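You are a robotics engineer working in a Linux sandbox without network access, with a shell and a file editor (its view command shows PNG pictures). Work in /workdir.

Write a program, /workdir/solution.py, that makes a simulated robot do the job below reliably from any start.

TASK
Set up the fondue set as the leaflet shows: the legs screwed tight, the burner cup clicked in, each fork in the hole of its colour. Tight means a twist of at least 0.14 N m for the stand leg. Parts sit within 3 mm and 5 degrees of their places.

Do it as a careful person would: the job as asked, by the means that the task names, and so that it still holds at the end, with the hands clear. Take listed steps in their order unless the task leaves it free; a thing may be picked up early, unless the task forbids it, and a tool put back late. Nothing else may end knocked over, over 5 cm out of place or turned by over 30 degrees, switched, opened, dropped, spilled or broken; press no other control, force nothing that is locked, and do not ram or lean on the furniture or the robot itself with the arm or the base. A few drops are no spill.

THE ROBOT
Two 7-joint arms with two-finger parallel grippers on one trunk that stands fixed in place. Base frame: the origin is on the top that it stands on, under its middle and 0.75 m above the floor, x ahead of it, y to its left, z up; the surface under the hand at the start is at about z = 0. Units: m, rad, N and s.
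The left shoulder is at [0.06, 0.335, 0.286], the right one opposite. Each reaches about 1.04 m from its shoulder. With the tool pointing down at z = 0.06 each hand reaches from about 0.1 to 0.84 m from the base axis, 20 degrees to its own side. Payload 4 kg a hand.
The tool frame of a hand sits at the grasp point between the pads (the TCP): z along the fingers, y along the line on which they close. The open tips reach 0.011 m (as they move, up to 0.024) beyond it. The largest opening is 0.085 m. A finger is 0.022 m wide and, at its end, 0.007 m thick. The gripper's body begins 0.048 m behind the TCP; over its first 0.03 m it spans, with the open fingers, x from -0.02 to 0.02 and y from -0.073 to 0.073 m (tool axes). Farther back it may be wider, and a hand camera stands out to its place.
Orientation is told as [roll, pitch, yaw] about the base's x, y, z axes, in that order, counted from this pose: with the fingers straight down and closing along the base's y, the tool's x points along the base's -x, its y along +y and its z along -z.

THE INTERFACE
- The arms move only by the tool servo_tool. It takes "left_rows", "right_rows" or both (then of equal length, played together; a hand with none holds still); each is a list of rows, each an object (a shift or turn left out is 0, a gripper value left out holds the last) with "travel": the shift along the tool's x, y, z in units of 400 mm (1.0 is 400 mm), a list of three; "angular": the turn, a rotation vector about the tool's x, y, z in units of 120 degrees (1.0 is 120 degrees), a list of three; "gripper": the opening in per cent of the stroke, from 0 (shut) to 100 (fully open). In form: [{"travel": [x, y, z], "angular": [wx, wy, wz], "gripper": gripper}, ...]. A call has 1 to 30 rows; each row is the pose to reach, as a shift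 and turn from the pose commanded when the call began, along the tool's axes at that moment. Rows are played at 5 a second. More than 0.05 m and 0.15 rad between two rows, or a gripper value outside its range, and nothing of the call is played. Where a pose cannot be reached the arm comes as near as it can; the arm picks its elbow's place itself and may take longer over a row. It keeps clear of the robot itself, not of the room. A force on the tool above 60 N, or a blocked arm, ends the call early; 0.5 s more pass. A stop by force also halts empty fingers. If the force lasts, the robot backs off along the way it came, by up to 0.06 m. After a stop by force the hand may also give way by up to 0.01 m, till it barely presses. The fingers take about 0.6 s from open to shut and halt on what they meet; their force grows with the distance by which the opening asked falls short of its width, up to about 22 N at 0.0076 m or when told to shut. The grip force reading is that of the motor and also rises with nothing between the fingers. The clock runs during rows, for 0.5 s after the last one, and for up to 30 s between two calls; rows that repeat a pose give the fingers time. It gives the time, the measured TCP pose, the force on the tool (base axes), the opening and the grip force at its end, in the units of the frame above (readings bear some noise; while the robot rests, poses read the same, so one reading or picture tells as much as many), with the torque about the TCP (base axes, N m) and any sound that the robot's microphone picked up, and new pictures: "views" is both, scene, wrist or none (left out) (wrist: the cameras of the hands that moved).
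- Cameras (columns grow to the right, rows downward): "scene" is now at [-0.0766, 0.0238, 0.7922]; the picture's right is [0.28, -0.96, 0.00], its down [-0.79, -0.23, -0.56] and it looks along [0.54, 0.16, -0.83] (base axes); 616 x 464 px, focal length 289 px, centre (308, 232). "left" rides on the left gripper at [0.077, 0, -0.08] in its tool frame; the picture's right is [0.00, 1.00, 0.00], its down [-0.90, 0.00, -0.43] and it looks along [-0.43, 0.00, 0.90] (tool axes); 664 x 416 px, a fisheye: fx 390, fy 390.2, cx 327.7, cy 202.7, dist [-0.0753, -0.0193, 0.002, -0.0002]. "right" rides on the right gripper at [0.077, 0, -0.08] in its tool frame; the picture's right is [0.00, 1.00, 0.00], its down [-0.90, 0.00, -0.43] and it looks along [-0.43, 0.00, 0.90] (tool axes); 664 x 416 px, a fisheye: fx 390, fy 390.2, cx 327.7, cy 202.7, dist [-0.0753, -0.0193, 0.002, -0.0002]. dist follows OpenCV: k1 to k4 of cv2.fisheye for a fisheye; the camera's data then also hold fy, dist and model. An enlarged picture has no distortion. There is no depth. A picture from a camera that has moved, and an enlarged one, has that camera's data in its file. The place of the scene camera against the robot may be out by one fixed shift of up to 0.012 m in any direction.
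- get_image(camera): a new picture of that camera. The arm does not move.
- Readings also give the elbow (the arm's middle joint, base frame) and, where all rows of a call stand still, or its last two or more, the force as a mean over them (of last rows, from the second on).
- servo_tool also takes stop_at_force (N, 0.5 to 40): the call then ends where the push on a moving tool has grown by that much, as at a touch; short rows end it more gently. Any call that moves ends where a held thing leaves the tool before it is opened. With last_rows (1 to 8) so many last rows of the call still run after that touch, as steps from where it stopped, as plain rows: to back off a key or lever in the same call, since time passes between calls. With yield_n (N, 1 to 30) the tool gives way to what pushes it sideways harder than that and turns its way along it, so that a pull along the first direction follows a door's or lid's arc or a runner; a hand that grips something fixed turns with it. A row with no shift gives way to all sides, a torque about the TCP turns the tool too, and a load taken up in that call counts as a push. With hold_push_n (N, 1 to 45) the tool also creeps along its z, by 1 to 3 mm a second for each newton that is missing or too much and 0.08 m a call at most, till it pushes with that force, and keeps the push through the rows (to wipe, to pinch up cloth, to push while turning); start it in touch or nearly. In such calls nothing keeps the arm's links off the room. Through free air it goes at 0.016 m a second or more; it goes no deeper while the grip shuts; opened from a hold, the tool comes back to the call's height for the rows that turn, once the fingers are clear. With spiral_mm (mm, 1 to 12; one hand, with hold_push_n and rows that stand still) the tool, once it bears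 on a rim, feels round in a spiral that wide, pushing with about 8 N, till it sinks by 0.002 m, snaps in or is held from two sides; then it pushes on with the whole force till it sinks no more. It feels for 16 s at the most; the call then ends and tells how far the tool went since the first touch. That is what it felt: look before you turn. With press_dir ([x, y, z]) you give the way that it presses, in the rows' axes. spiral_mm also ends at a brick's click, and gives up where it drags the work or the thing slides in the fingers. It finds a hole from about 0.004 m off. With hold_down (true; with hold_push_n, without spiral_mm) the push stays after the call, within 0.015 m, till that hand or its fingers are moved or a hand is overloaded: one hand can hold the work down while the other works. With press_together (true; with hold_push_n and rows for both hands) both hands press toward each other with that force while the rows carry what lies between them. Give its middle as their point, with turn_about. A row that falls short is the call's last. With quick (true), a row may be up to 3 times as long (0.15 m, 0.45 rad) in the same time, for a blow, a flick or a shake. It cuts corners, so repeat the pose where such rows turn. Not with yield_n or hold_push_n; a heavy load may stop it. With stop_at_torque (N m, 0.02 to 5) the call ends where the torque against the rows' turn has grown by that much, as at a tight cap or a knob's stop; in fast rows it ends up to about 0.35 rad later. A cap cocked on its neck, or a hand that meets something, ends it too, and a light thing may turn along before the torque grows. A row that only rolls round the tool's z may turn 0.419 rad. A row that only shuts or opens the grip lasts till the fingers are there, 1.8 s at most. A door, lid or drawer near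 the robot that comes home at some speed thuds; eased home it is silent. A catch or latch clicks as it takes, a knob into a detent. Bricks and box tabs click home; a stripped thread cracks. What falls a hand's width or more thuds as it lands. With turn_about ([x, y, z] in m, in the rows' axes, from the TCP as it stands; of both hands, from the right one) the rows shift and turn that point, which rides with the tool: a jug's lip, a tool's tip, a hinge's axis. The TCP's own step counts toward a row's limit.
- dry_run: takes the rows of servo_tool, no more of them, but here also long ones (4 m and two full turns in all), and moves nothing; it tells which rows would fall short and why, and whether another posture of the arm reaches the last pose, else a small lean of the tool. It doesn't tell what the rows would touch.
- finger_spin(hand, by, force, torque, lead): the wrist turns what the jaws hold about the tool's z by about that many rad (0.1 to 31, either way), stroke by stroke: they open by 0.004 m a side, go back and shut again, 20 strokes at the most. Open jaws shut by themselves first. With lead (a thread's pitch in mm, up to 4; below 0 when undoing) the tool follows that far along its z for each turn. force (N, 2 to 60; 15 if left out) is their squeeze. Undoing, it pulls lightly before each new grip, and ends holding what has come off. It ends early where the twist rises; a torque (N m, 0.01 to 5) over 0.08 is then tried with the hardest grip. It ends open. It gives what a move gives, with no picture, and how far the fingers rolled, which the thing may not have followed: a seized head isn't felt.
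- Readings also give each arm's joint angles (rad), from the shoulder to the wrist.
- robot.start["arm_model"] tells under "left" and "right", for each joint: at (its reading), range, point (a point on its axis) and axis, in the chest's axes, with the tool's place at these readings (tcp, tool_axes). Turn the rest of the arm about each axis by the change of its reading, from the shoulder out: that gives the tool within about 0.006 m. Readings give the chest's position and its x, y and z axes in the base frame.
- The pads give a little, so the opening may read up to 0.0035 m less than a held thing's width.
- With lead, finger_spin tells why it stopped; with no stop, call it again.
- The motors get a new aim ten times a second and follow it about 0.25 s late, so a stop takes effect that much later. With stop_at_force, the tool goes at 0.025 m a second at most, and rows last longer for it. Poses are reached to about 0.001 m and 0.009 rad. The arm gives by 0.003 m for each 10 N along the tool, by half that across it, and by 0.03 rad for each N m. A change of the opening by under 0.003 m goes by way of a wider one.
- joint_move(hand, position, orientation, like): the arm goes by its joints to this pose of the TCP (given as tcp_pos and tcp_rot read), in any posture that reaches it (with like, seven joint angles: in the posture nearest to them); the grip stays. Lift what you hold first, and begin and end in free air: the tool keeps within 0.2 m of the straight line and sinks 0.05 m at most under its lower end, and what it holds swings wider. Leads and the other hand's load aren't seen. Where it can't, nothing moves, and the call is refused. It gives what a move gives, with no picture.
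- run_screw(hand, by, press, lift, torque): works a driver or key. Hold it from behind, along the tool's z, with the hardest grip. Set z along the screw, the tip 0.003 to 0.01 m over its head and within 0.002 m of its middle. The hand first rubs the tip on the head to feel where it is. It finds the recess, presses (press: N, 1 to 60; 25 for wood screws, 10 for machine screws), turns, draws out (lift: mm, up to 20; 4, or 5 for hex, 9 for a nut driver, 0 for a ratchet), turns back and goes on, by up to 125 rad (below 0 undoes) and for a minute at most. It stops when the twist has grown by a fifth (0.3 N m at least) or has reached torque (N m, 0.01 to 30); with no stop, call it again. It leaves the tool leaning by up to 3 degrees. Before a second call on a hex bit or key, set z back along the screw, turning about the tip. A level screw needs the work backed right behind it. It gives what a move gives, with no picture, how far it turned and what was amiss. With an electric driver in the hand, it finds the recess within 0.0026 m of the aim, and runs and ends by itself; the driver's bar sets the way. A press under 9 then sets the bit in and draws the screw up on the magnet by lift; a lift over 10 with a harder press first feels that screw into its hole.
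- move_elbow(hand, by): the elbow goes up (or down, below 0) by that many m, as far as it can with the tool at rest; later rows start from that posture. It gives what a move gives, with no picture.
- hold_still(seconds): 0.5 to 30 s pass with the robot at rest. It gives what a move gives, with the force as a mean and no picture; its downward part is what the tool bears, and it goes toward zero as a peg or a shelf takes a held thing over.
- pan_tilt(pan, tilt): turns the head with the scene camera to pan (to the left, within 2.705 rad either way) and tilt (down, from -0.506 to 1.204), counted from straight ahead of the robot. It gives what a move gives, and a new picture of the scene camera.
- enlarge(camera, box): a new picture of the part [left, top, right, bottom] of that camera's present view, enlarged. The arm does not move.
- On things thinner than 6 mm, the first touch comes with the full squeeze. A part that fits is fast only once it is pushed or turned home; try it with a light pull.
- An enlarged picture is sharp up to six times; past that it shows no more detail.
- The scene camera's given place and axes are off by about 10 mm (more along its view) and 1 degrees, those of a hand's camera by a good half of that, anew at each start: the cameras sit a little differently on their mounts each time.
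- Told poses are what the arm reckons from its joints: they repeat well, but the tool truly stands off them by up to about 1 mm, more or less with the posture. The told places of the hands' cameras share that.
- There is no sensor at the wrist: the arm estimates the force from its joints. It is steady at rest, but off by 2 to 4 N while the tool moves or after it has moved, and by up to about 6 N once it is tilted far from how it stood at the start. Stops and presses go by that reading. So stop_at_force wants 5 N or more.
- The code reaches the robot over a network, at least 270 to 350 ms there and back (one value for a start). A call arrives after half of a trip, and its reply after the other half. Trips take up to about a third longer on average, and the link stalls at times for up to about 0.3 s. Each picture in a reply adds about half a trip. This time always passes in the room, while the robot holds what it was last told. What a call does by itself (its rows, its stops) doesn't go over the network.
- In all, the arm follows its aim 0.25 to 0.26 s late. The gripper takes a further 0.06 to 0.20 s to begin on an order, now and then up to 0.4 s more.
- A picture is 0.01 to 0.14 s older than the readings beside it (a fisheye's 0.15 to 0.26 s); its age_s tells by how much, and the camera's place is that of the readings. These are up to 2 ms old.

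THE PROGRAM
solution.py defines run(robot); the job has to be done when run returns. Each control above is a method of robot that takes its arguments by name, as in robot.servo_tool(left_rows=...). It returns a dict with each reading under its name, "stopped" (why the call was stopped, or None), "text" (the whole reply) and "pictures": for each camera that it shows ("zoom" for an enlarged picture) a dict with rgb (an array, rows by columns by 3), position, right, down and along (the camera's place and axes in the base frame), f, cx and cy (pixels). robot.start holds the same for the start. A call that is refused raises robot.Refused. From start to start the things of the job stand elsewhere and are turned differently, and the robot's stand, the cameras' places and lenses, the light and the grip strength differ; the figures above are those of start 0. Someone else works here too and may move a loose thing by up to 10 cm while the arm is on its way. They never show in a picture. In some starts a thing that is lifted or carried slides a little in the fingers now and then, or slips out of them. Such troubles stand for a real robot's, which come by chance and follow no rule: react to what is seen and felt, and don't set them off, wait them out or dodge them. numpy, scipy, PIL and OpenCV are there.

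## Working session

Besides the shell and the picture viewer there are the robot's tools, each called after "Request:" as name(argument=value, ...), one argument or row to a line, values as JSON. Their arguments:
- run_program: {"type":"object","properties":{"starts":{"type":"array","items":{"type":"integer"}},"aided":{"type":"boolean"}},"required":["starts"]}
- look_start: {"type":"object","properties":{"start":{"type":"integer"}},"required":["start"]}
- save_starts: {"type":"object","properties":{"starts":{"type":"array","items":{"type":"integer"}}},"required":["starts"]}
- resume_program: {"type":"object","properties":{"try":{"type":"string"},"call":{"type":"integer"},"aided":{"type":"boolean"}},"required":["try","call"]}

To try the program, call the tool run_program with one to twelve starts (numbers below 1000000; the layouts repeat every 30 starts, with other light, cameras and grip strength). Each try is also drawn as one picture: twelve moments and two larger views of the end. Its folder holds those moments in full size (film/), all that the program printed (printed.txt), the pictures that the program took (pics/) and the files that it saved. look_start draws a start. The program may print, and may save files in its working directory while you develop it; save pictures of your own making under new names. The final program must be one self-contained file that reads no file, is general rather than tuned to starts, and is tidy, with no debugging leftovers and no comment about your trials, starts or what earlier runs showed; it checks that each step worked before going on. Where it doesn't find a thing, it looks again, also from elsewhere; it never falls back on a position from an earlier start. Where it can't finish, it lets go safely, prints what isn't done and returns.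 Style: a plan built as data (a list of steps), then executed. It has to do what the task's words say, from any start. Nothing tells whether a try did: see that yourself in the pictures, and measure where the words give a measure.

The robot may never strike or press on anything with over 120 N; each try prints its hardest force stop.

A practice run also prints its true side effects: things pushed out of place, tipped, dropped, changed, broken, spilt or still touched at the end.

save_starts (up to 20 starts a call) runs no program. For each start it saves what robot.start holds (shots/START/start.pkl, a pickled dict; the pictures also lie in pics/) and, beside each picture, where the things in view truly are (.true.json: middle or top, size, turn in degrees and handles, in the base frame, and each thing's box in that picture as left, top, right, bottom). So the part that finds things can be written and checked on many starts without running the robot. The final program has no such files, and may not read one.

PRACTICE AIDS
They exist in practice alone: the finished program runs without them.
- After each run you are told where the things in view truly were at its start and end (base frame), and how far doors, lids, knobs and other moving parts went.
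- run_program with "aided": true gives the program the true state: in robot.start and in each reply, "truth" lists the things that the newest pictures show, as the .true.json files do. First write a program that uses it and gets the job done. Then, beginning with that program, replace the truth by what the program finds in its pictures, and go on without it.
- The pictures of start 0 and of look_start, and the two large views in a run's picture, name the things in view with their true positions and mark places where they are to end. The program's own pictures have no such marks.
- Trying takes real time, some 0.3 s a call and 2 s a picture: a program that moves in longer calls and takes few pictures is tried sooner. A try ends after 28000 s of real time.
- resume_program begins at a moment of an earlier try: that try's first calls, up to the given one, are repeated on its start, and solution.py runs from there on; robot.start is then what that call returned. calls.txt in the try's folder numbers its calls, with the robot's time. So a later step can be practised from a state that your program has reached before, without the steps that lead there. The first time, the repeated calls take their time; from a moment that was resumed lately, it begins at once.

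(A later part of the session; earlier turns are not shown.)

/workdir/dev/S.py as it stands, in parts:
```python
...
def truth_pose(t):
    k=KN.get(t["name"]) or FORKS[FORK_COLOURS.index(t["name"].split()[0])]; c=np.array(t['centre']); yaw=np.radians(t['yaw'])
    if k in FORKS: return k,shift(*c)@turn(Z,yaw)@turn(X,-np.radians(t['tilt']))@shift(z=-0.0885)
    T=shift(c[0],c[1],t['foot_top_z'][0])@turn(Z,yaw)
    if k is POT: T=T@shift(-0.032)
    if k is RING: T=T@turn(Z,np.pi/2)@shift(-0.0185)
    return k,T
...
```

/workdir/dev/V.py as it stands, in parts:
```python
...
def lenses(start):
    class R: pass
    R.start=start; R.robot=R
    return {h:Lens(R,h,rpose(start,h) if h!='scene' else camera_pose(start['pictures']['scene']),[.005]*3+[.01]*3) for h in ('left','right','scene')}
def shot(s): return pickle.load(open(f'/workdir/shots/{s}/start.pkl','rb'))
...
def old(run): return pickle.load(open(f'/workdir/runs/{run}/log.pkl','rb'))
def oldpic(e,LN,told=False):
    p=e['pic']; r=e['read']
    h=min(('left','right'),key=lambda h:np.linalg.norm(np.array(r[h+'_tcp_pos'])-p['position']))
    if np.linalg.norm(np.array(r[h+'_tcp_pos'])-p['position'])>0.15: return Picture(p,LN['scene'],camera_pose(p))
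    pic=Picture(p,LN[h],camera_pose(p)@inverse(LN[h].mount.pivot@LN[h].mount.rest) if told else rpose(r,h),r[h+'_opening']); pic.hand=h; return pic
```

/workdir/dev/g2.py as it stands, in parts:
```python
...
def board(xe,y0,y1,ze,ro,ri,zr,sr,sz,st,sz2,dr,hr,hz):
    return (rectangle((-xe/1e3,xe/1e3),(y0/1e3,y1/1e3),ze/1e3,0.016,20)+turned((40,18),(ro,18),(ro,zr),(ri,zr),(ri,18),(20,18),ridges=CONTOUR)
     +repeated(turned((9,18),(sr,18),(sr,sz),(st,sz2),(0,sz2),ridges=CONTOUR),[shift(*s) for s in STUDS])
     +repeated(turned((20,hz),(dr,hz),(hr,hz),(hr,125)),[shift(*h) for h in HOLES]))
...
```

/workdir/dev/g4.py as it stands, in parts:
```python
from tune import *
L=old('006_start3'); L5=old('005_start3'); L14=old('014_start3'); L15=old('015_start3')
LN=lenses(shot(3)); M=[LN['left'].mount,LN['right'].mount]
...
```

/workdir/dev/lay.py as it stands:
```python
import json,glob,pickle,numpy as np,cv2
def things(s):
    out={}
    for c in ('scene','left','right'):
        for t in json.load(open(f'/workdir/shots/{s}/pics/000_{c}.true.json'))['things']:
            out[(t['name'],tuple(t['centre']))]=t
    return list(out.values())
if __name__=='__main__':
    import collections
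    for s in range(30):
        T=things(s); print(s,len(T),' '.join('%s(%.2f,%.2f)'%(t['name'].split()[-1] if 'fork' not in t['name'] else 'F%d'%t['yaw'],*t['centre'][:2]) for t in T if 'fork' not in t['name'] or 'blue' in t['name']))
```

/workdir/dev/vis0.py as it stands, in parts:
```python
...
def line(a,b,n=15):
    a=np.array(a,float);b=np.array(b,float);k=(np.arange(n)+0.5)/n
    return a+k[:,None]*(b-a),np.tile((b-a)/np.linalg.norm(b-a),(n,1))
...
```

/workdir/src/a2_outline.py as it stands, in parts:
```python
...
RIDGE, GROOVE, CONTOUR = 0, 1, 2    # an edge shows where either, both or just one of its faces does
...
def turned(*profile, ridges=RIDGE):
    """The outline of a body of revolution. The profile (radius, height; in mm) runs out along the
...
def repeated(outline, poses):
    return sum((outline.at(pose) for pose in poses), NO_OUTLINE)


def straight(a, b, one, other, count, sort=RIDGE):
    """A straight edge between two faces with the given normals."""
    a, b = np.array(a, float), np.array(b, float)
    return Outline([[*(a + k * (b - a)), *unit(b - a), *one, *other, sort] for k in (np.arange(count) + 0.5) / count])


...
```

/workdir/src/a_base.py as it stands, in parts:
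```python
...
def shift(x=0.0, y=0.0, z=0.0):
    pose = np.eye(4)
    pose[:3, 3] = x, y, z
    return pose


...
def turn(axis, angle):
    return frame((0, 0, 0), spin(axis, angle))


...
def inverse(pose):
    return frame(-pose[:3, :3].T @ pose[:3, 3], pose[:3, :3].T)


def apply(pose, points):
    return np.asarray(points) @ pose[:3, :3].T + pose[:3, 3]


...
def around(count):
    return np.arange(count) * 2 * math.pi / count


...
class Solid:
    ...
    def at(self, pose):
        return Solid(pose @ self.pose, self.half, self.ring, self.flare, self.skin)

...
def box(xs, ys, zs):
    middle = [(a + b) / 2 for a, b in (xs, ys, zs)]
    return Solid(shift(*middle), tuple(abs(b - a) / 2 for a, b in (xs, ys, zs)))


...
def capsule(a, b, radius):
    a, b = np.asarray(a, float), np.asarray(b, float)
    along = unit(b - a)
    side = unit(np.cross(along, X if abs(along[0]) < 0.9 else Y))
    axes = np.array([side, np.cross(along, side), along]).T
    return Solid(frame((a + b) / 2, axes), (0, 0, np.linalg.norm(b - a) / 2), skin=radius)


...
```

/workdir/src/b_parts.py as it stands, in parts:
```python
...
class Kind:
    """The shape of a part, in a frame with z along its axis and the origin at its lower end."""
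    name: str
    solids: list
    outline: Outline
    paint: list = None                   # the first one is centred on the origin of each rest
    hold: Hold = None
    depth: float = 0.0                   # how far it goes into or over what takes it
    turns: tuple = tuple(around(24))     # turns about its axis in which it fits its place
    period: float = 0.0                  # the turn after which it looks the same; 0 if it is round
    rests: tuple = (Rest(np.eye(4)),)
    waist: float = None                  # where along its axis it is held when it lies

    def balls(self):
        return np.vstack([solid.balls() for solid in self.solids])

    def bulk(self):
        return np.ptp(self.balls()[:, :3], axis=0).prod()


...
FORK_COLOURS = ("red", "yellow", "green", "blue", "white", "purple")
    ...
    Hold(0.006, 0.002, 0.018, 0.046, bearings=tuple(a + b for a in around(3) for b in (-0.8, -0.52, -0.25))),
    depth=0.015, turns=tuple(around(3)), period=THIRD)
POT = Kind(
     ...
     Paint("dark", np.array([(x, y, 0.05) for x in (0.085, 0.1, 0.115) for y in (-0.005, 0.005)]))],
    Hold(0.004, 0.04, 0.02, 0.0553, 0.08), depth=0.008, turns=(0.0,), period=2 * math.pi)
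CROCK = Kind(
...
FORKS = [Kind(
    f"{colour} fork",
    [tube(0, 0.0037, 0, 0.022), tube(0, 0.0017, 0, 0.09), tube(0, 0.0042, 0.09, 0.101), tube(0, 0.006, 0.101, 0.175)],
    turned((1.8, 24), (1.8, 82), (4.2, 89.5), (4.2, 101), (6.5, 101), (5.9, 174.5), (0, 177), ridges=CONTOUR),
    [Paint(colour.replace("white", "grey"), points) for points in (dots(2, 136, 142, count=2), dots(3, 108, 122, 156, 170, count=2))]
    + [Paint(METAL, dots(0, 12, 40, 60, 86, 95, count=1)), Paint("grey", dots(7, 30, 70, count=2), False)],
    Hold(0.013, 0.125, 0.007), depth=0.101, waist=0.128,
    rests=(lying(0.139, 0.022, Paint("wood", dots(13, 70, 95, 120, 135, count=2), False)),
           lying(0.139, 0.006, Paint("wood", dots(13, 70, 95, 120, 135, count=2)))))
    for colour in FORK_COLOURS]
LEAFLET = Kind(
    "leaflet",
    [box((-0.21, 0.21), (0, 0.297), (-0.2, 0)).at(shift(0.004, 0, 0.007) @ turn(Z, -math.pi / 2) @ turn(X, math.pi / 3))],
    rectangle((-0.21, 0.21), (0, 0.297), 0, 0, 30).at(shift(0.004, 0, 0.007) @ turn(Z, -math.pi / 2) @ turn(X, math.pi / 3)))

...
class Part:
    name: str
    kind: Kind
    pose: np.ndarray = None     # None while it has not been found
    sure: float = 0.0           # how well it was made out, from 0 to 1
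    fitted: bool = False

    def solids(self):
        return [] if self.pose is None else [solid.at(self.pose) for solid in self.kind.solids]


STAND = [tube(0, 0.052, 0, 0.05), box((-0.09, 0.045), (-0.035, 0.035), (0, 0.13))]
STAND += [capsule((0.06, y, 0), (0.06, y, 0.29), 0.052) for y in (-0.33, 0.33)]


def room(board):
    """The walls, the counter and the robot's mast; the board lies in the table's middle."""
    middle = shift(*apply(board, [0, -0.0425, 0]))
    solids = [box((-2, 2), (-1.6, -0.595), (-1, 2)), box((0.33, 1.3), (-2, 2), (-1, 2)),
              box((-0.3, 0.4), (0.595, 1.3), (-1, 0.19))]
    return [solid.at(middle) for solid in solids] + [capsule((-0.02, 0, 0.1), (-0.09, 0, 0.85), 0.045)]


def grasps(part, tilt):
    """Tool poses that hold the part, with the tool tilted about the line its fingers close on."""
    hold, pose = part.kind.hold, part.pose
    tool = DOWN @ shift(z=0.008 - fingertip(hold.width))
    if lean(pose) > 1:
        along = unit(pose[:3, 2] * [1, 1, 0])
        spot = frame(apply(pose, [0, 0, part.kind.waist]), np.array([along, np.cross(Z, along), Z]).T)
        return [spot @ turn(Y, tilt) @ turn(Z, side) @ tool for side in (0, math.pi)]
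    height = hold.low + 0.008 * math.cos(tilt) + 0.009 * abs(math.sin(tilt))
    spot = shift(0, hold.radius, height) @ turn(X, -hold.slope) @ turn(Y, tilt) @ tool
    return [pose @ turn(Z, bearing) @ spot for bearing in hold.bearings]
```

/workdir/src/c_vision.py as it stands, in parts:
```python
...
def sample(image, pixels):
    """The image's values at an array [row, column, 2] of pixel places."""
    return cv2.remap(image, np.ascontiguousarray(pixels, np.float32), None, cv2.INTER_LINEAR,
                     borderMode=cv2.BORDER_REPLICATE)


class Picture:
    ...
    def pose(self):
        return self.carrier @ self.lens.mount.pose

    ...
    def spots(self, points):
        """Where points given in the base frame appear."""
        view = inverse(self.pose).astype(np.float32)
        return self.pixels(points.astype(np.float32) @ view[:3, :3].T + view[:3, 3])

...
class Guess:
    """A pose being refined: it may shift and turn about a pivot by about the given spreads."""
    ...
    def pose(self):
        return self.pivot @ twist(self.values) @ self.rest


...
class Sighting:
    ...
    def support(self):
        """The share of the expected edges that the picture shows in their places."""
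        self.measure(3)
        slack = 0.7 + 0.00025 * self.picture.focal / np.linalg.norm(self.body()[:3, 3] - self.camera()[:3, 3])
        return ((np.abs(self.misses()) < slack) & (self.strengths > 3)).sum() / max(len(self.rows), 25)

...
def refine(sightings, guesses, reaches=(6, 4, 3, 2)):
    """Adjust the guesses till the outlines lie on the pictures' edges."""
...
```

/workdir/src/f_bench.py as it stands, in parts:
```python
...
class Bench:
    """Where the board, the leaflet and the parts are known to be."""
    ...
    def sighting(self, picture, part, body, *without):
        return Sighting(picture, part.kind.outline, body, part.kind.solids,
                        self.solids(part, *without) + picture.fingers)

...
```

View /workdir/v/a.png

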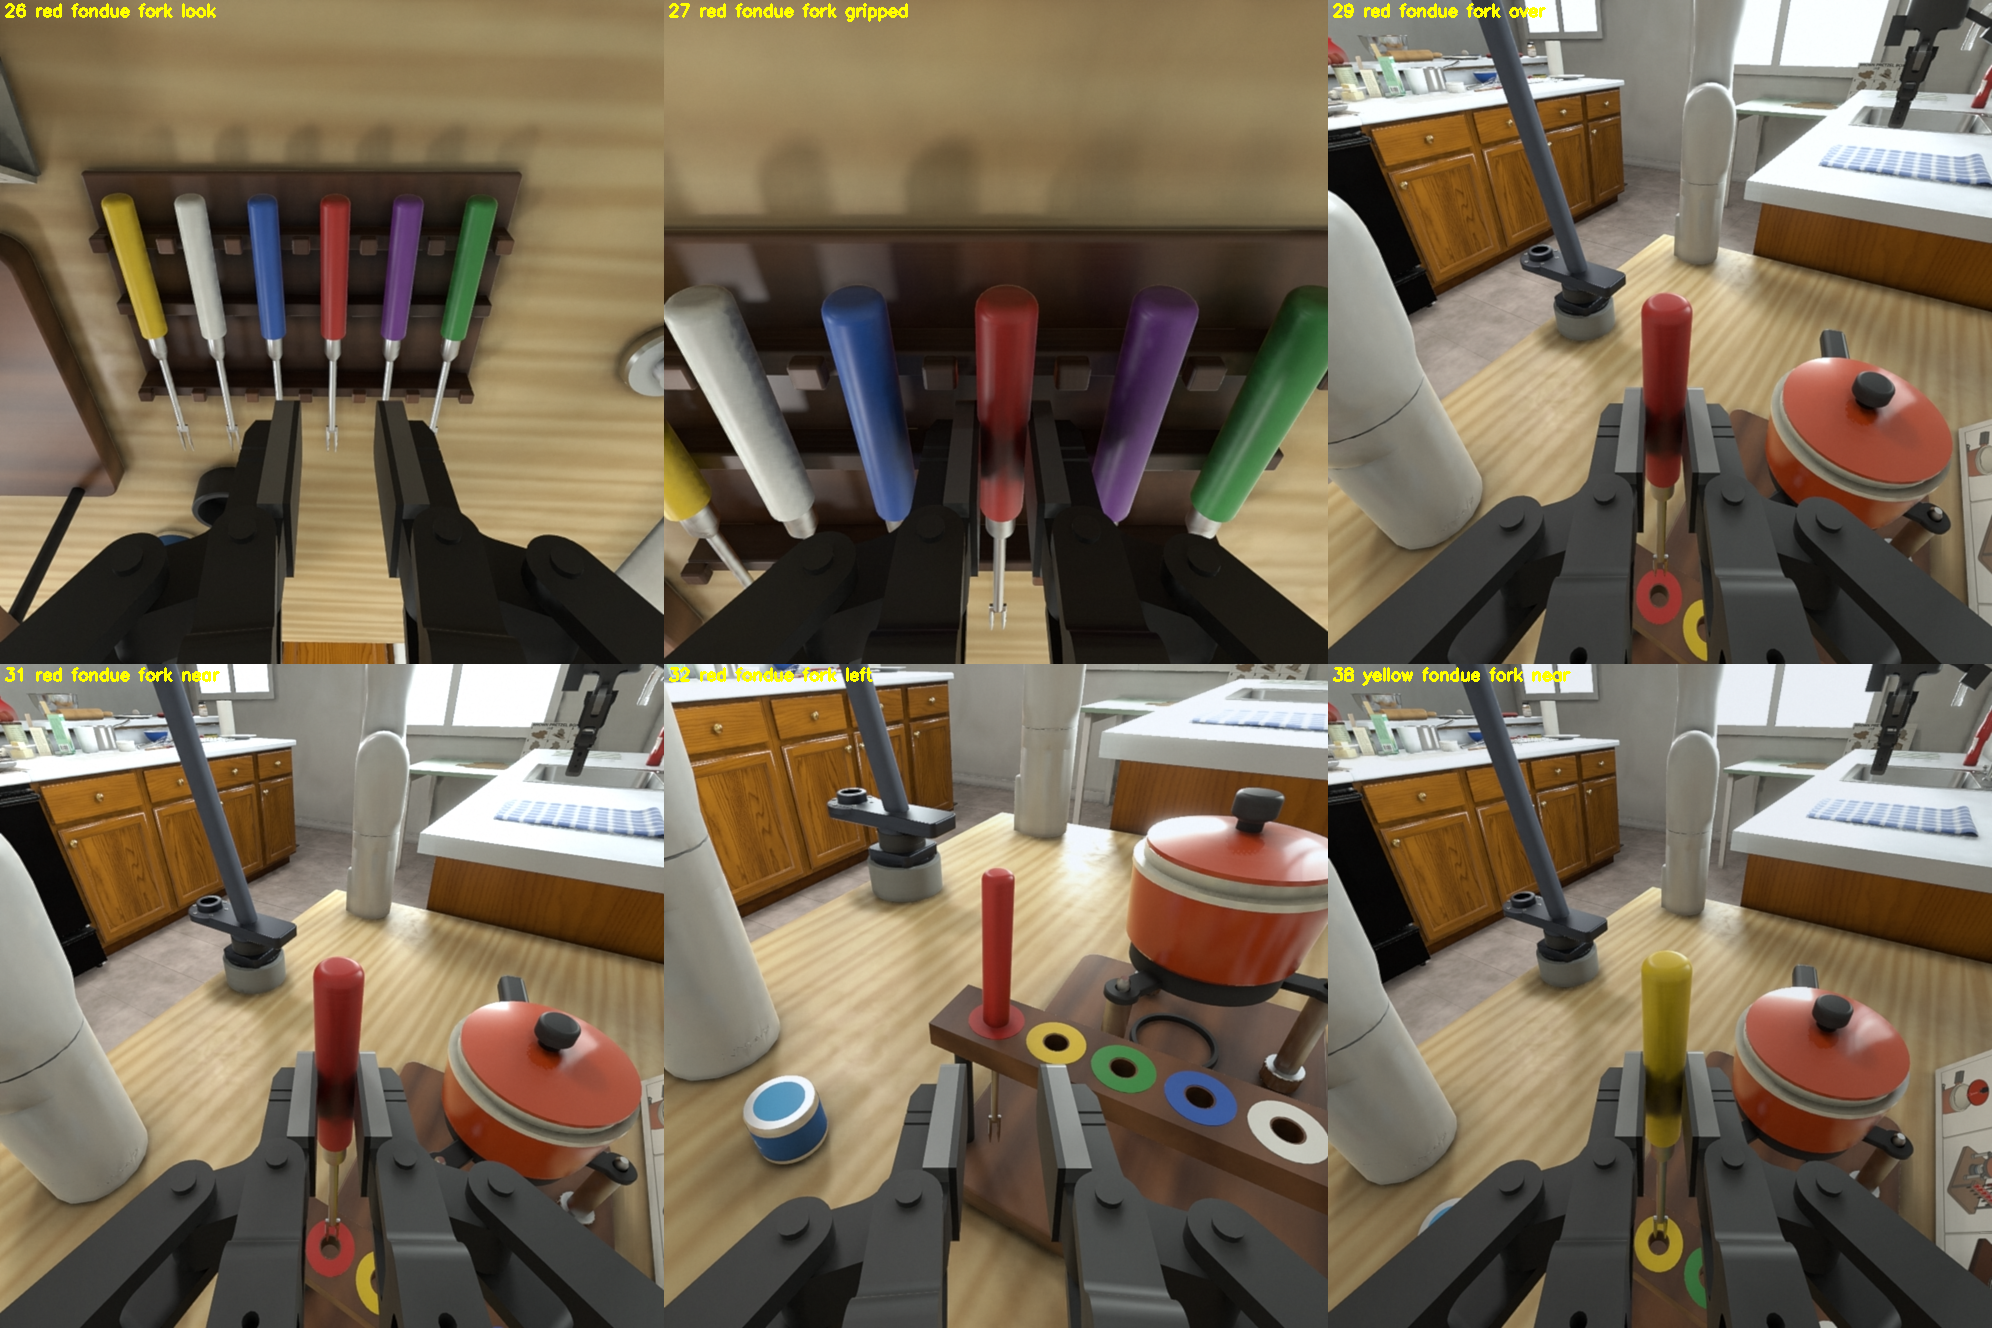

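```bash
cd /workdir/dev && cat tune.py | head -40; cat > h8.py <<'E'
from S import *
L=old('015_start3'); LN=lenses(shot(3)); M=pickle.load(open('m3.pkl','rb'))
for h,v in M.items(): LN[h].mount.values=v
K=replace=None
ims=[]
pic=oldpic(L[26],LN); t=[t for t in L[26]['own']['truth'] if t['name'].startswith('red')][0]; print(t)
k,T=truth_pose(t); b=Bench([]); b.board.pose=shift(.3987,-.1587); p=Part('f',k,T)
pics=[oldpic(L[i],LN) for i in (26,27)]
g=Guess(T,[.003]*3+[.02,.02,.02],shift(*apply(T,[0,0,.13]))); ss=[b.sighting(q,p,lambda:g.pose) for q in pics]; refine(ss,[g],(8,6,4,3,2,2)); print(g.values*1e3,[s.support() for s in ss],g.pose)
T=g.pose
def ortho(pic,h,z0,z1,x0,x1,sc=8):
    zz,xx=np.meshgrid(np.arange(z0*sc,z1*sc)/sc,np.arange(x0*sc,x1*sc)/sc)
    up=T[:3,:3].T@Z
    P=apply(T,(np.stack([xx,0*xx,zz],-1)+h*up).reshape(-1,3)/1e3)
    im=sample(pic.rgb,pic.spots(P).reshape(*xx.shape,2)); im=(255*(im/255.)**.6).astype(np.uint8)
    for z in range(0,200,10):
        if z0<=z<z1: cv2.line(im,((z-z0)*sc,0),((z-z0)*sc,12),(0,255,0)); cv2.putText(im,str(z),((z-z0)*sc+2,22),0,.4,(0,255,0))
    return im
cv2.imwrite('/workdir/v/a.png',np.vstack([ortho(pics[0],0,-5,185,-8,8),ortho(pics[1],0,-5,185,-8,8),ortho(pics[0],5,-5,185,-24,24),ortho(pics[0],-6,-5,185,-24,24)])[...,::-1])
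E
python3 h8.py
```

```text
from V import *
class Dims:
    def __init__(s,build,spread=1.5,**d):
        s.names=list(d); s.base=np.array(list(d.values()),float); s.values=np.zeros(len(d)); s.spreads=np.full(len(d),spread*1e-3); s.build=build; s.cache={}
    def now(s): return dict(zip(s.names,s.base+s.values*1000))
    def outline(s):
        k=s.values.tobytes()
        if k not in s.cache:
            o=s.build(**s.now()); o.rows[:,12]+=np.arange(len(o.rows))*1e-5+1e-6; s.cache={k:o}
        return s.cache[k]
    def show(s): print('   ',' '.join('%s=%.2f'%kv for kv in s.now().items()))
_turned=turned
class PS(Sighting):
    def __init__(s,pic,dims,body,solids=(),others=()):
        s.dims=dims; Sighting.__init__(s,pic,dims.outline(),body,solids,others)
    def choose(s):
        s.idx=None; s.outline=s.dims.outline(); Sighting.choose(s); s.idx=((s.rows[:,12]%1)/1e-5).astype(int); s.n=len(s.outline.rows); s.r0=s.rows
    def pixels(s,along=0.0):
        if s.idx is not None:
            o=s.dims.outline()
            if len(o.rows)==s.n: s.rows=o.rows[s.idx]
        return Sighting.pixels(s,along)
# fixed counts so that the rows keep their places
import V
src=open('/workdir/src/a2_outline.py').read()
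src=src[src.index('def turned'):src.index('def repeated')].replace('12 + int(corner[0] * 800)','48').replace('int(np.linalg.norm(end - start) / 0.004) if normal[0] > 0.7 else 0','6 if normal[0] > 0.8 and abs(end[1]-start[1])>0.0042 else 0')
exec(src)
def crop(s,size=480,margin=25):
    u=s.pixels(); lo=u.min(0)-margin; hi=u.max(0)+margin; k=size/(hi-lo).max(); c=(lo+hi)/2
    M=np.array([[k,0,size/2-k*c[0]],[0,k,size/2-k*c[1]]]); im=cv2.warpAffine(s.picture.rgb,M,(size,size),flags=cv2.INTER_CUBIC)
    s.measure(3); ok=(np.abs(s.misses())<1)&(s.strengths>3)
    for p,o in zip(u@M[:,:2].T+M[:,2],ok): cv2.circle(im,(int(p[0]*8),int(p[1]*8)),8,(0,255,0) if o else (255,0,255),-1,cv2.LINE_AA,3)
    return imTraceback (most recent call last):
  File "/workdir/dev/h8.py", line 3, in <module>
    for h,v in M.items(): LN[h].mount.values=v
               ^^^^^^^
AttributeError: 'list' object has no attribute 'items'
```

View /workdir/v/a.png

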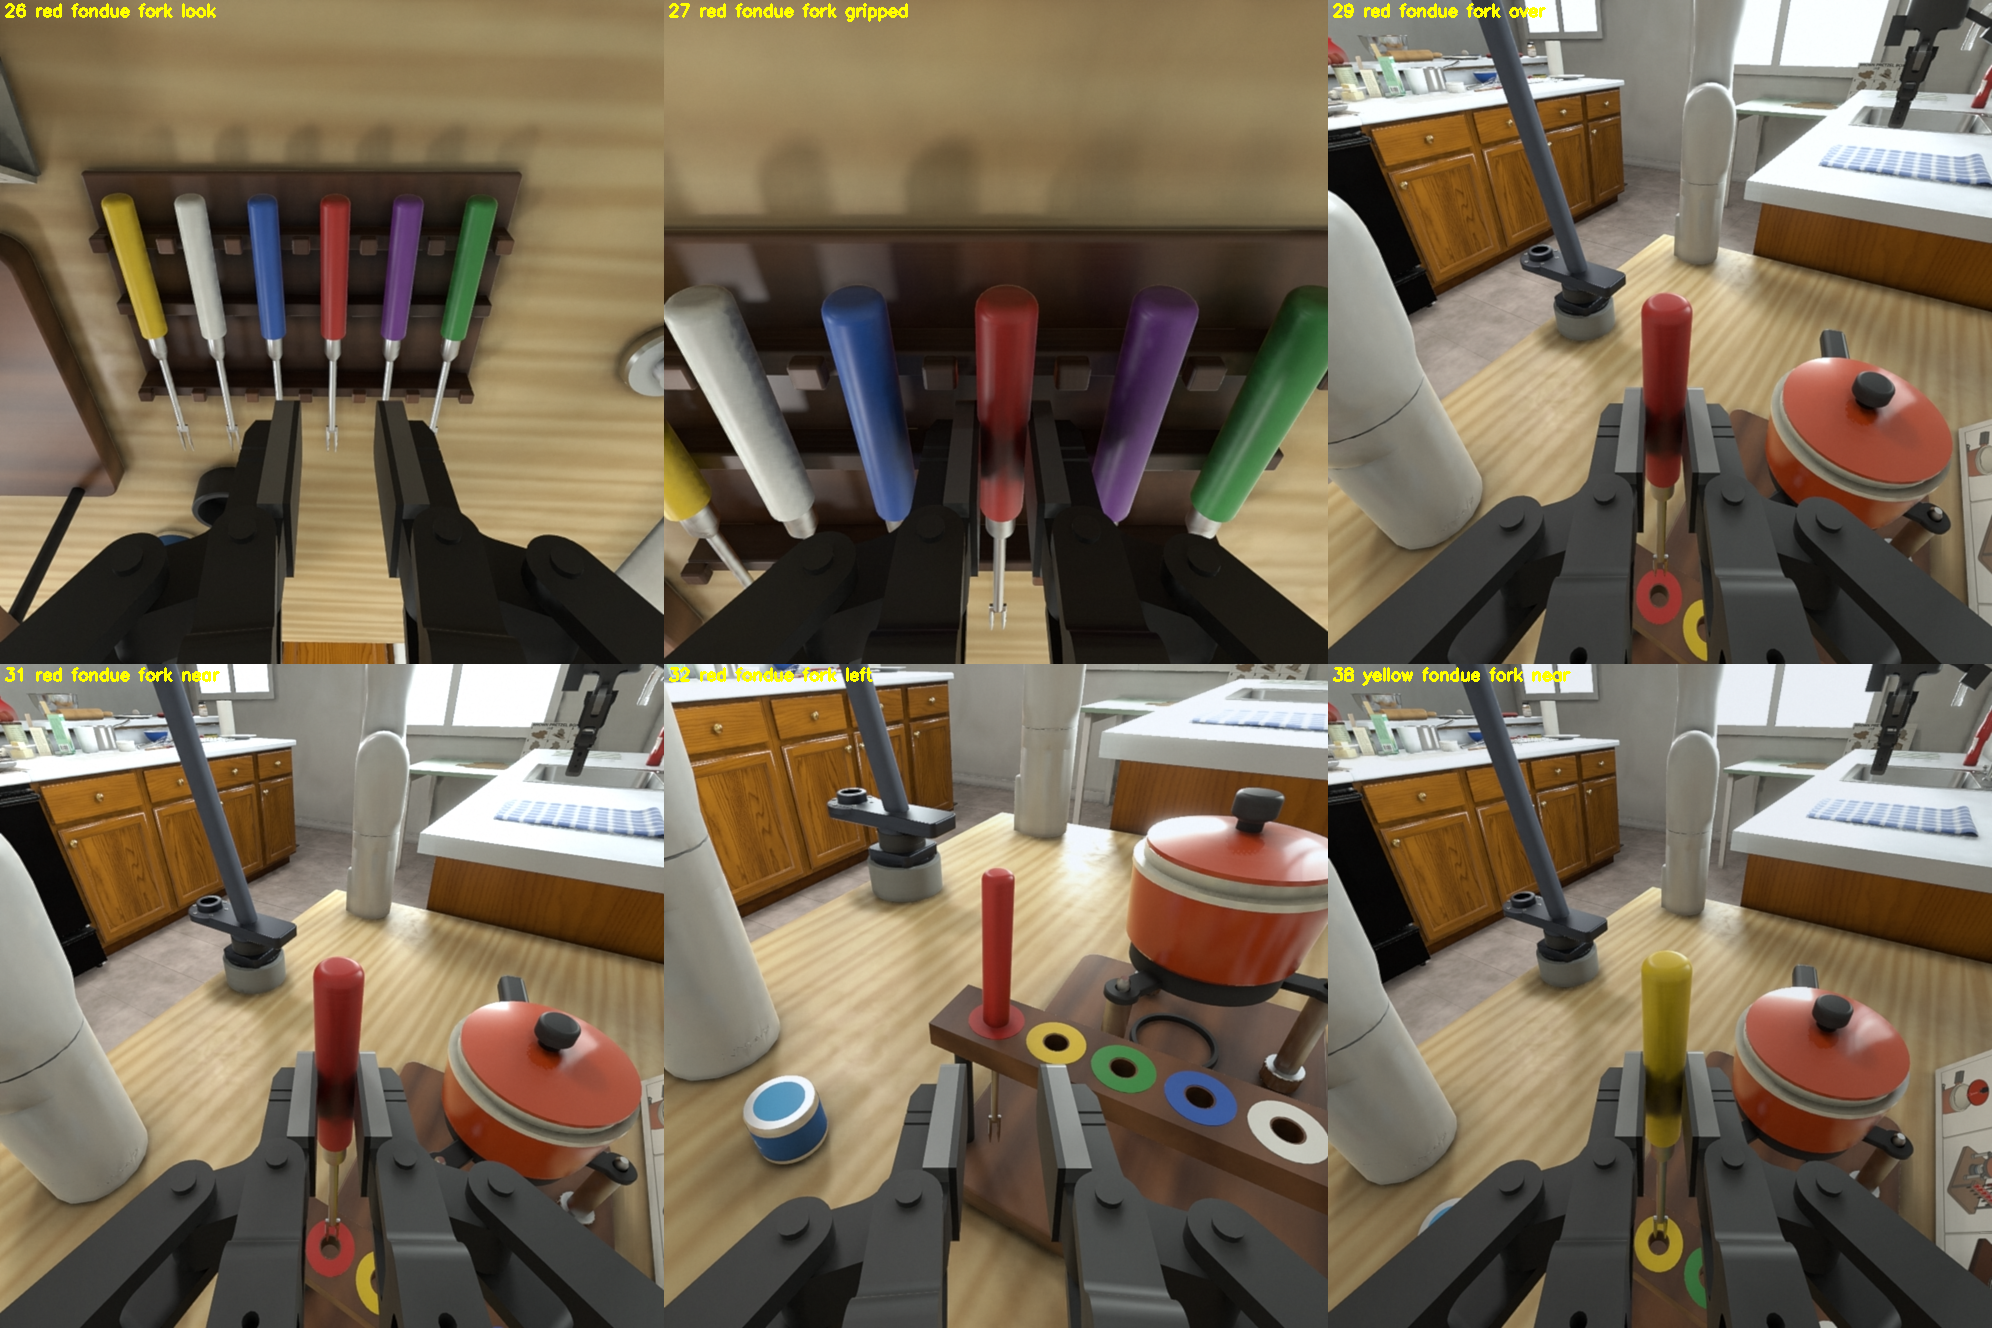

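```bash
cd /workdir/dev && grep -h "m3.pkl" *.py | cut -c1-200 | head -3; python3 - <<'E'
import re
s=open('h8.py').read().replace("for h,v in M.items(): LN[h].mount.values=v","for h,v in zip(('left','right'),M): LN[h].mount.values=v")
open('h8.py','w').write(s)
E
python3 h8.py
```

```text
LN=lenses(shot(3)); C=pickle.load(open('cam3.pkl','rb'))
pickle.dump([m.values for m in M],open('m3.pkl','wb'))
for m,v in zip(M,pickle.load(open('m3.pkl','rb'))): m.values[:]=v
{'name': 'red fondue fork', 'centre': [0.448, -0.504, 0.022], 'size': [0.013, 0.013, 0.177], 'yaw': -89.0, 'tilt': 90, 'foot_top_z': [0.016, 0.028]}
[ 0.45 -0.23 -0.17 -0.19  4.91 -5.33] [np.float64(0.4943820224719101), np.float64(0.7272727272727273)] [[ 0.01 -0.    1.    0.36]
 [-1.   -0.    0.01 -0.51]
 [ 0.   -1.   -0.    0.02]
 [ 0.    0.    0.    1.  ]]
```

View /workdir/v/a.png

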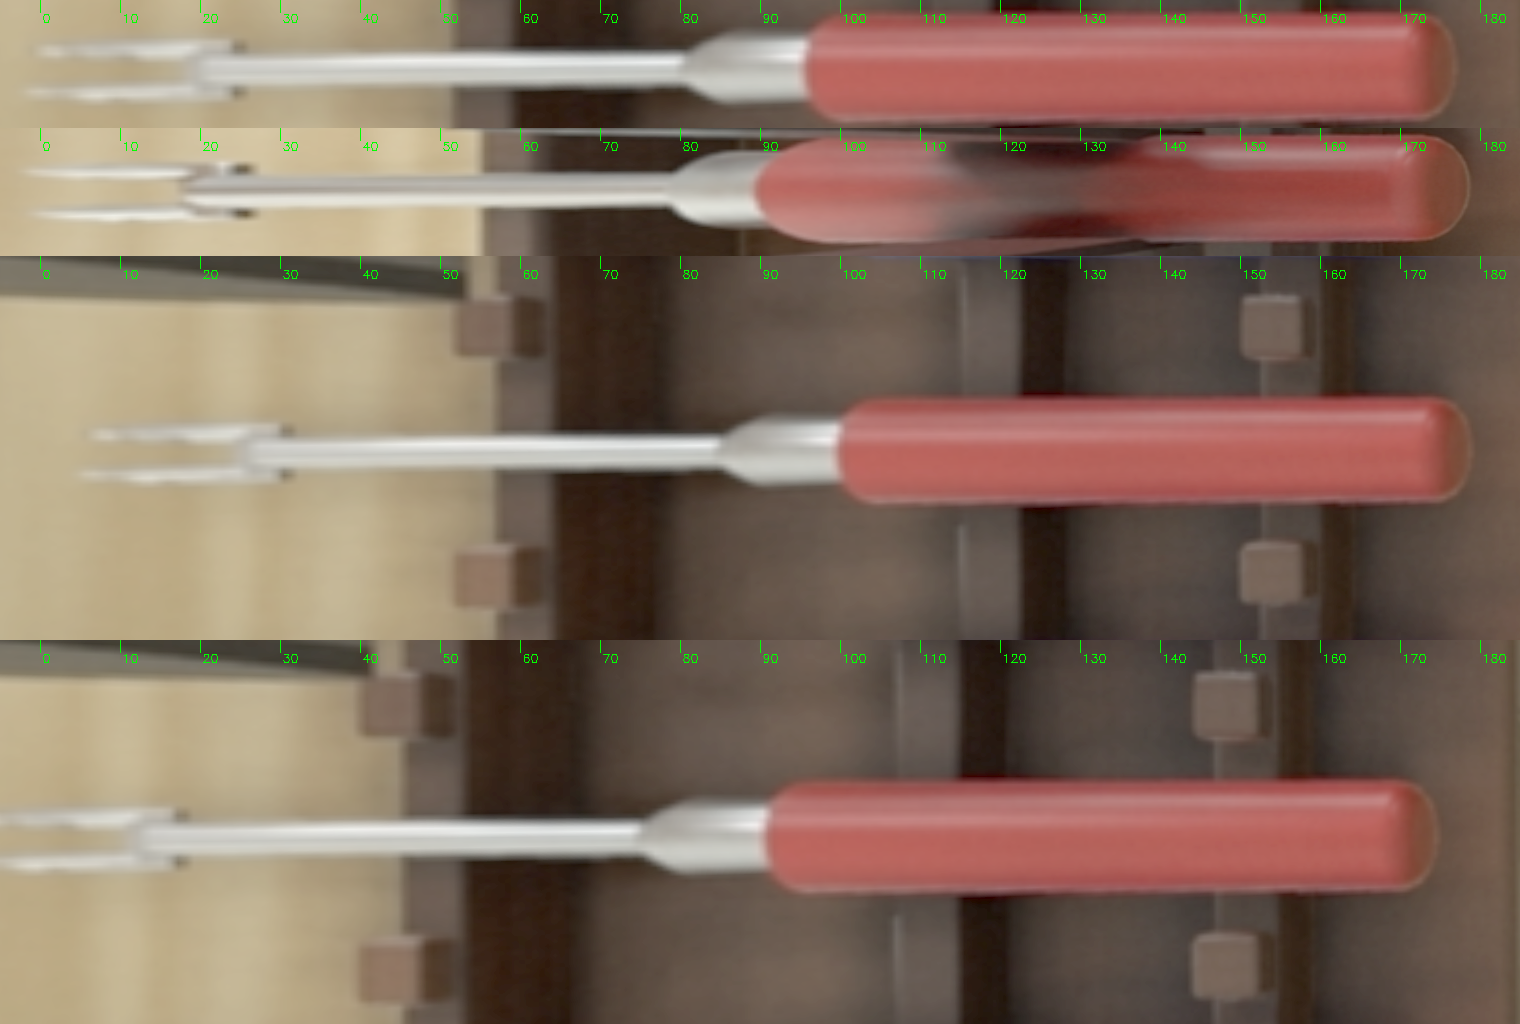

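```bash
cd /workdir && grep -h -i "snap" runs/01[34]_start3/printed.txt runs/01[34]_start3/out.txt 2>/dev/null | cut -c1-250 | head -3; python3 - <<'E'
import pickle,glob
for f in glob.glob('/workdir/runs/01[45]_start3/calls.pk'):
    fh=open(f,'rb'); seen=set()
    try:
        while 1:
            n,c,k,r=pickle.load(fh)
            new=set(r)-seen
            if new: print(n,c,{a:str(r[a])[:90] for a in new if not a.startswith(('left','right','chest'))}); seen|=new
    except EOFError: pass
E
python3 - <<'E'
p='/workdir/src/b_parts.py'; s=open(p).read()
s=s.replace('''    turned((1.8, 24), (1.8, 82), (4.2, 89.5), (4.2, 101), (6.5, 101), (5.9, 174.5), (0, 177), ridges=CONTOUR),
''','''    turned((1.8, 24), (1.8, 82), (4.2, 89.5), (4.2, 101), (6.5, 101), (6.5, 173.6), (5, 176.4), (0, 177), ridges=CONTOUR)
    + repeated(straight((0.0034, 0, 0.006), (0.0036, 0, 0.023), X, X + Y, 5), [np.eye(4), turn(Z, math.pi)]),
''').replace('waist=0.128','waist=0.13')
s=s.replace('''    turns: tuple = tuple(around(24))     # turns about its axis in which it fits its place
''','').replace(' turns=tuple(around(3)),','').replace(' turns=(0.0,),','')
s=s.replace('''    def bulk(self):''','''    def turns(self, pose):
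        """Poses, turned about the axis, that are as good as a given one."""
        return [pose @ turn(Z, angle) for angle in np.arange(0, 6.28, self.period or math.pi / 12)]

    def turned_like(self, pose, other):
        """Of the poses that are as good as a given one, the nearest to another."""
        way = inverse(pose) @ other
        angle = math.atan2(way[1, 0] - way[0, 1], way[0, 0] + way[1, 1])
        return pose @ turn(Z, round(angle / self.period) * self.period if self.period else angle)

    def bulk(self):''')
s=s.replace('''    for colour in FORK_COLOURS]
''','''    for colour in FORK_COLOURS]
CRADLE = [box((-0.02, 0.02), (-0.022, -0.018), (0.043, 0.18))]     # a fork's share of its rack, in the fork's frame
CRADLE += [box((-0.02, 0.02), (-0.022, -0.006), (z, z + 0.008)) for z in (0.05, 0.107, 0.147)]
CRADLE += [box((x, x + 0.008), (-0.022, 0.004), (z, z + 0.008)) for x in (-0.02, 0.012) for z in (0.05, 0.147)]
''')
s=s.replace('''    fitted: bool = False

    def solids(self):
        return [] if self.pose is None else [solid.at(self.pose) for solid in self.kind.solids]
''','''    lost_at: np.ndarray = None  # where to look for it first
    fitted: bool = False

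    def solids(self):
        if self.pose is None:
            return []
        racked = self.kind in FORKS and self.pose[2, 1] > 0.95 and self.pose[2, 3] > 0.015
        return [solid.at(self.pose) for solid in self.kind.solids + (CRADLE if racked else [])]

    def lose(self):
        self.lost_at, self.pose, self.sure, self.fitted = self.middle() * [1, 1, 0], None, 0.0, False

    def middle(self):
        return apply(self.pose, [0, 0, self.kind.waist or self.kind.hold.low])
''')
s=s.replace('''        return [spot @ turn(Y, tilt) @ turn(Z, side) @ tool for side in (0, math.pi)]
''','''        spot[2, 3] = max(spot[2, 3], 0.0015 + 0.008 * math.cos(tilt) + 0.009 * abs(math.sin(tilt)))
        return [spot @ turn(Y, tilt) @ turn(Z, side) @ tool for side in (0, math.pi)]
''')
s=s.replace('''    """The walls, the counter and the robot's mast; the board lies in the table's middle."""
    middle = shift(*apply(board, [0, -0.0425, 0]))
    solids = [box((-2, 2), (-1.6, -0.595), (-1, 2)), box((0.33, 1.3), (-2, 2), (-1, 2)),
              box((-0.3, 0.4), (0.595, 1.3), (-1, 0.19))]
    return [solid.at(middle) for solid in solids] + [capsule((-0.02, 0, 0.1), (-0.09, 0, 0.85), 0.045)]
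''','''    """The walls and the counter round the table, in whose middle the board is laid out."""
    solids = [box((-2, 2), (-1.6, -0.595), (-1, 2)), box((0.33, 1.3), (-2, 2), (-1, 2)),
              box((-0.3, 0.4), (0.595, 1.3), (-1, 0.19))]
    return [solid.at(shift(*apply(board, [0, -0.0425, 0]))) for solid in solids]
''')
s=s.replace('''STAND += [capsule((0.06, y, 0), (0.06, y, 0.29), 0.052) for y in (-0.33, 0.33)]
''','''STAND += [capsule((0.06, y, 0), (0.06, y, 0.29), 0.052) for y in (-0.33, 0.33)]
MAST = capsule((-0.02, 0, 0.1), (-0.09, 0, 0.85), 0.045)
''')
open(p,'w').write(s)
E
sed -n 1,200p src/b_parts.py | grep -n "" | sed -n '108,135p' | cut -c1-170
```

```text
touch 427.3 [ 0.4008 -0.1599  0.0466] F [ 3.5 -1.9 -1.9] op 0.0556 32.2 heard: snap|stopped in row 11 (right hand): the force on the tool changed by as much as was asked; the commanded pose now 
push 439.1 [ 0.4004 -0.1622  0.0453] F [ 1.4 -1.3  0.4] op 0.0552 32.3 heard: snap|stopped in row 6 (right hand): the force on the tool changed by as much as was asked; the commanded pose now l
 # 28 servo_tool 427.2 heard: snap | stopped in row 10 (right hand): force
1 get_image {'taken': '', 'stopped': 'None', 'text': 'taken', 'cams': "{'scene': {'position': array([-0.0905, -0.0288,  0.7816]), 'right': array([-0.383 , -0.923", 'truth': "[{'name': 'red fondue fork', 'centre': [0.448, -0.504, 0.022], 'size': [0.013, 0.013, 0.17"}
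4 joint_move {'head pan, tilt': '[-0.393, 1.101]', 'clock': '382.4'}
6 servo_tool {}
8 enlarge {'1.14 times; it has an f, cx and cy of its own': ''}
17 enlarge {'0.91 times; it has an f, cx and cy of its own': ''}
23 enlarge {'0.94 times; it has an f, cx and cy of its own': ''}
28 servo_tool {'heard': 'snap', 'stopped in row 10 (right hand)': 'the force on the tool changed by as much as was asked; the commanded pose now lies on the '}
34 servo_tool {}
46 enlarge {'0.40 times; it has an f, cx and cy of its own': ''}
73 servo_tool {'stopped in row 20 (right hand)': 'the force on the tool changed by as much as was asked; the commanded pose now lies on the '}
103 servo_tool {'stopped in row 13 (right hand)': 'the force on the tool changed by as much as was asked; the commanded pose now lies on the '}
110 servo_tool {'stopped in row 24 (right hand)': 'the force on the tool changed by as much as was asked; the commanded pose now lies on the '}
1 get_image {'taken': '', 'stopped': 'None', 'text': 'taken', 'cams': "{'scene': {'position': array([-0.0905, -0.0288,  0.7816]), 'right': array([-0.383 , -0.923", 'truth': "[{'name': 'red fondue fork', 'centre': [0.448, -0.504, 0.022], 'size': [0.013, 0.013, 0.17"}
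4 joint_move {'head pan, tilt': '[-0.393, 1.101]', 'clock': '381.9'}
6 servo_tool {}
9 enlarge {'1.14 times; it has an f, cx and cy of its own': ''}
18 enlarge {'0.91 times; it has an f, cx and cy of its own': ''}
23 enlarge {'0.94 times; it has an f, cx and cy of its own': ''}
25 enlarge {'5.92 times; it has an f, cx and cy of its own': ''}
28 servo_tool {'stopped in row 10 (right hand)': 'the force on the tool changed by as much as was asked; the commanded pose now lies on the '}
55 servo_tool {'stopped in row 5 (right hand)': 'the force on the tool changed by as much as was asked; the commanded pose now lies on the '}
81 servo_tool {'stopped in row 2 (right hand)': 'the force on the tool changed by as much as was asked; the commanded pose now lies on the '}
109 servo_tool {'stopped in row 13 (right hand)': 'the force on the tool changed by as much as was asked; the commanded pose now lies on the '}
138 servo_tool {'stopped in row 30 (right hand)': 'the force on the tool changed by as much as was asked; the commanded pose now lies on the '}
170 servo_tool {'stopped in row 28 (right hand)': 'the force on the tool changed by as much as was asked; the commanded pose now lies on the '}
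108:RING = Kind(
109:    "pot ring",
110:    [tube(0.043, 0.049, 0, 0.016)]
111:    + [box((0.047, 0.068), (-0.008, 0.008), (0, 0.005)).at(turn(Z, a)) for a in around(3)]
112:    + [tube(0.0047, 0.0108, 0, 0.005).at(shift(*stud)) for stud in STUDS],
113:    turned((43, 3), (43, 0), (49, 0), (49, 15.8), (43, 15.8), (43, 13), ridges=CONTOUR)
114:    + repeated(turned((4.7, 3), (4.7, 0), (10.9, 0), (10.9, 5.2), (4.7, 5.2), (4.7, 3), ridges=CONTOUR).at(shift(0.075))
115:               + bar((0.051, 0.065), (-0.008, 0.008), (0.0005, 0.005)), [turn(Z, a) for a in around(3)]),
116:    [Paint("dark", dots(46, 8, count=18)), Paint("dark", dots(26, 8), False),
117:     Paint("dark", np.vstack([dots(radius, 3, count=3) for radius in (60, 67, 83)]))],
118:    Hold(0.006, 0.002, 0.018, 0.046, bearings=tuple(a + b for a in around(3) for b in (-0.8, -0.52, -0.25))),
119:    depth=0.015, period=THIRD)
120:POT = Kind(
121:    "pot",
122:    [tube(0.052, 0.056, 0.012, 0.061, flare=0.08), tube(0, 0.052, 0.009, 0.013), tube(0, 0.042, 0, 0.012),
123:     box((0.058, 0.122), (-0.0095, 0.0095), (0.0422, 0.0565))],
124:    turned((42, 9), (54.2, 13), (58, 61), (53.9, 61), (53.5, 56)) + bar((0.072, 0.115), (-0.0095, 0.0095), (0.0422, 0.0565)),
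125:    [Paint("red", dots(49, 20, 55)), Paint("red", dots(80, 36), False),
126:     Paint("dark", np.array([(x, y, 0.05) for x in (0.085, 0.1, 0.115) for y in (-0.005, 0.005)]))],
127:    Hold(0.004, 0.04, 0.02, 0.0553, 0.08), depth=0.008, period=2 * math.pi)
128:CROCK = Kind(
129:    "crock",
130:    [tube(0.0494, 0.0532, 0.045, 0.058), tube(0.05, 0.059, 0.0464, 0.0497), tube(0.0445, 0.049, 0, 0.046, flare=0.17),
131:     tube(0, 0.043, 0, 0.005)],
132:    turned((52, 46.4), (59, 46.4), (59, 49.7), (53.2, 49.7), (53.2, 58), (49.4, 58), (49.4, 55)),
133:    [Paint("grey", np.vstack([dots(30, 20), dots(51, 48)])), Paint("grey", dots(74, 40), False)],
134:    Hold(0.0094, 0.044, 0.016, 0.0541), depth=0.046)
135:LID = Kind(
```

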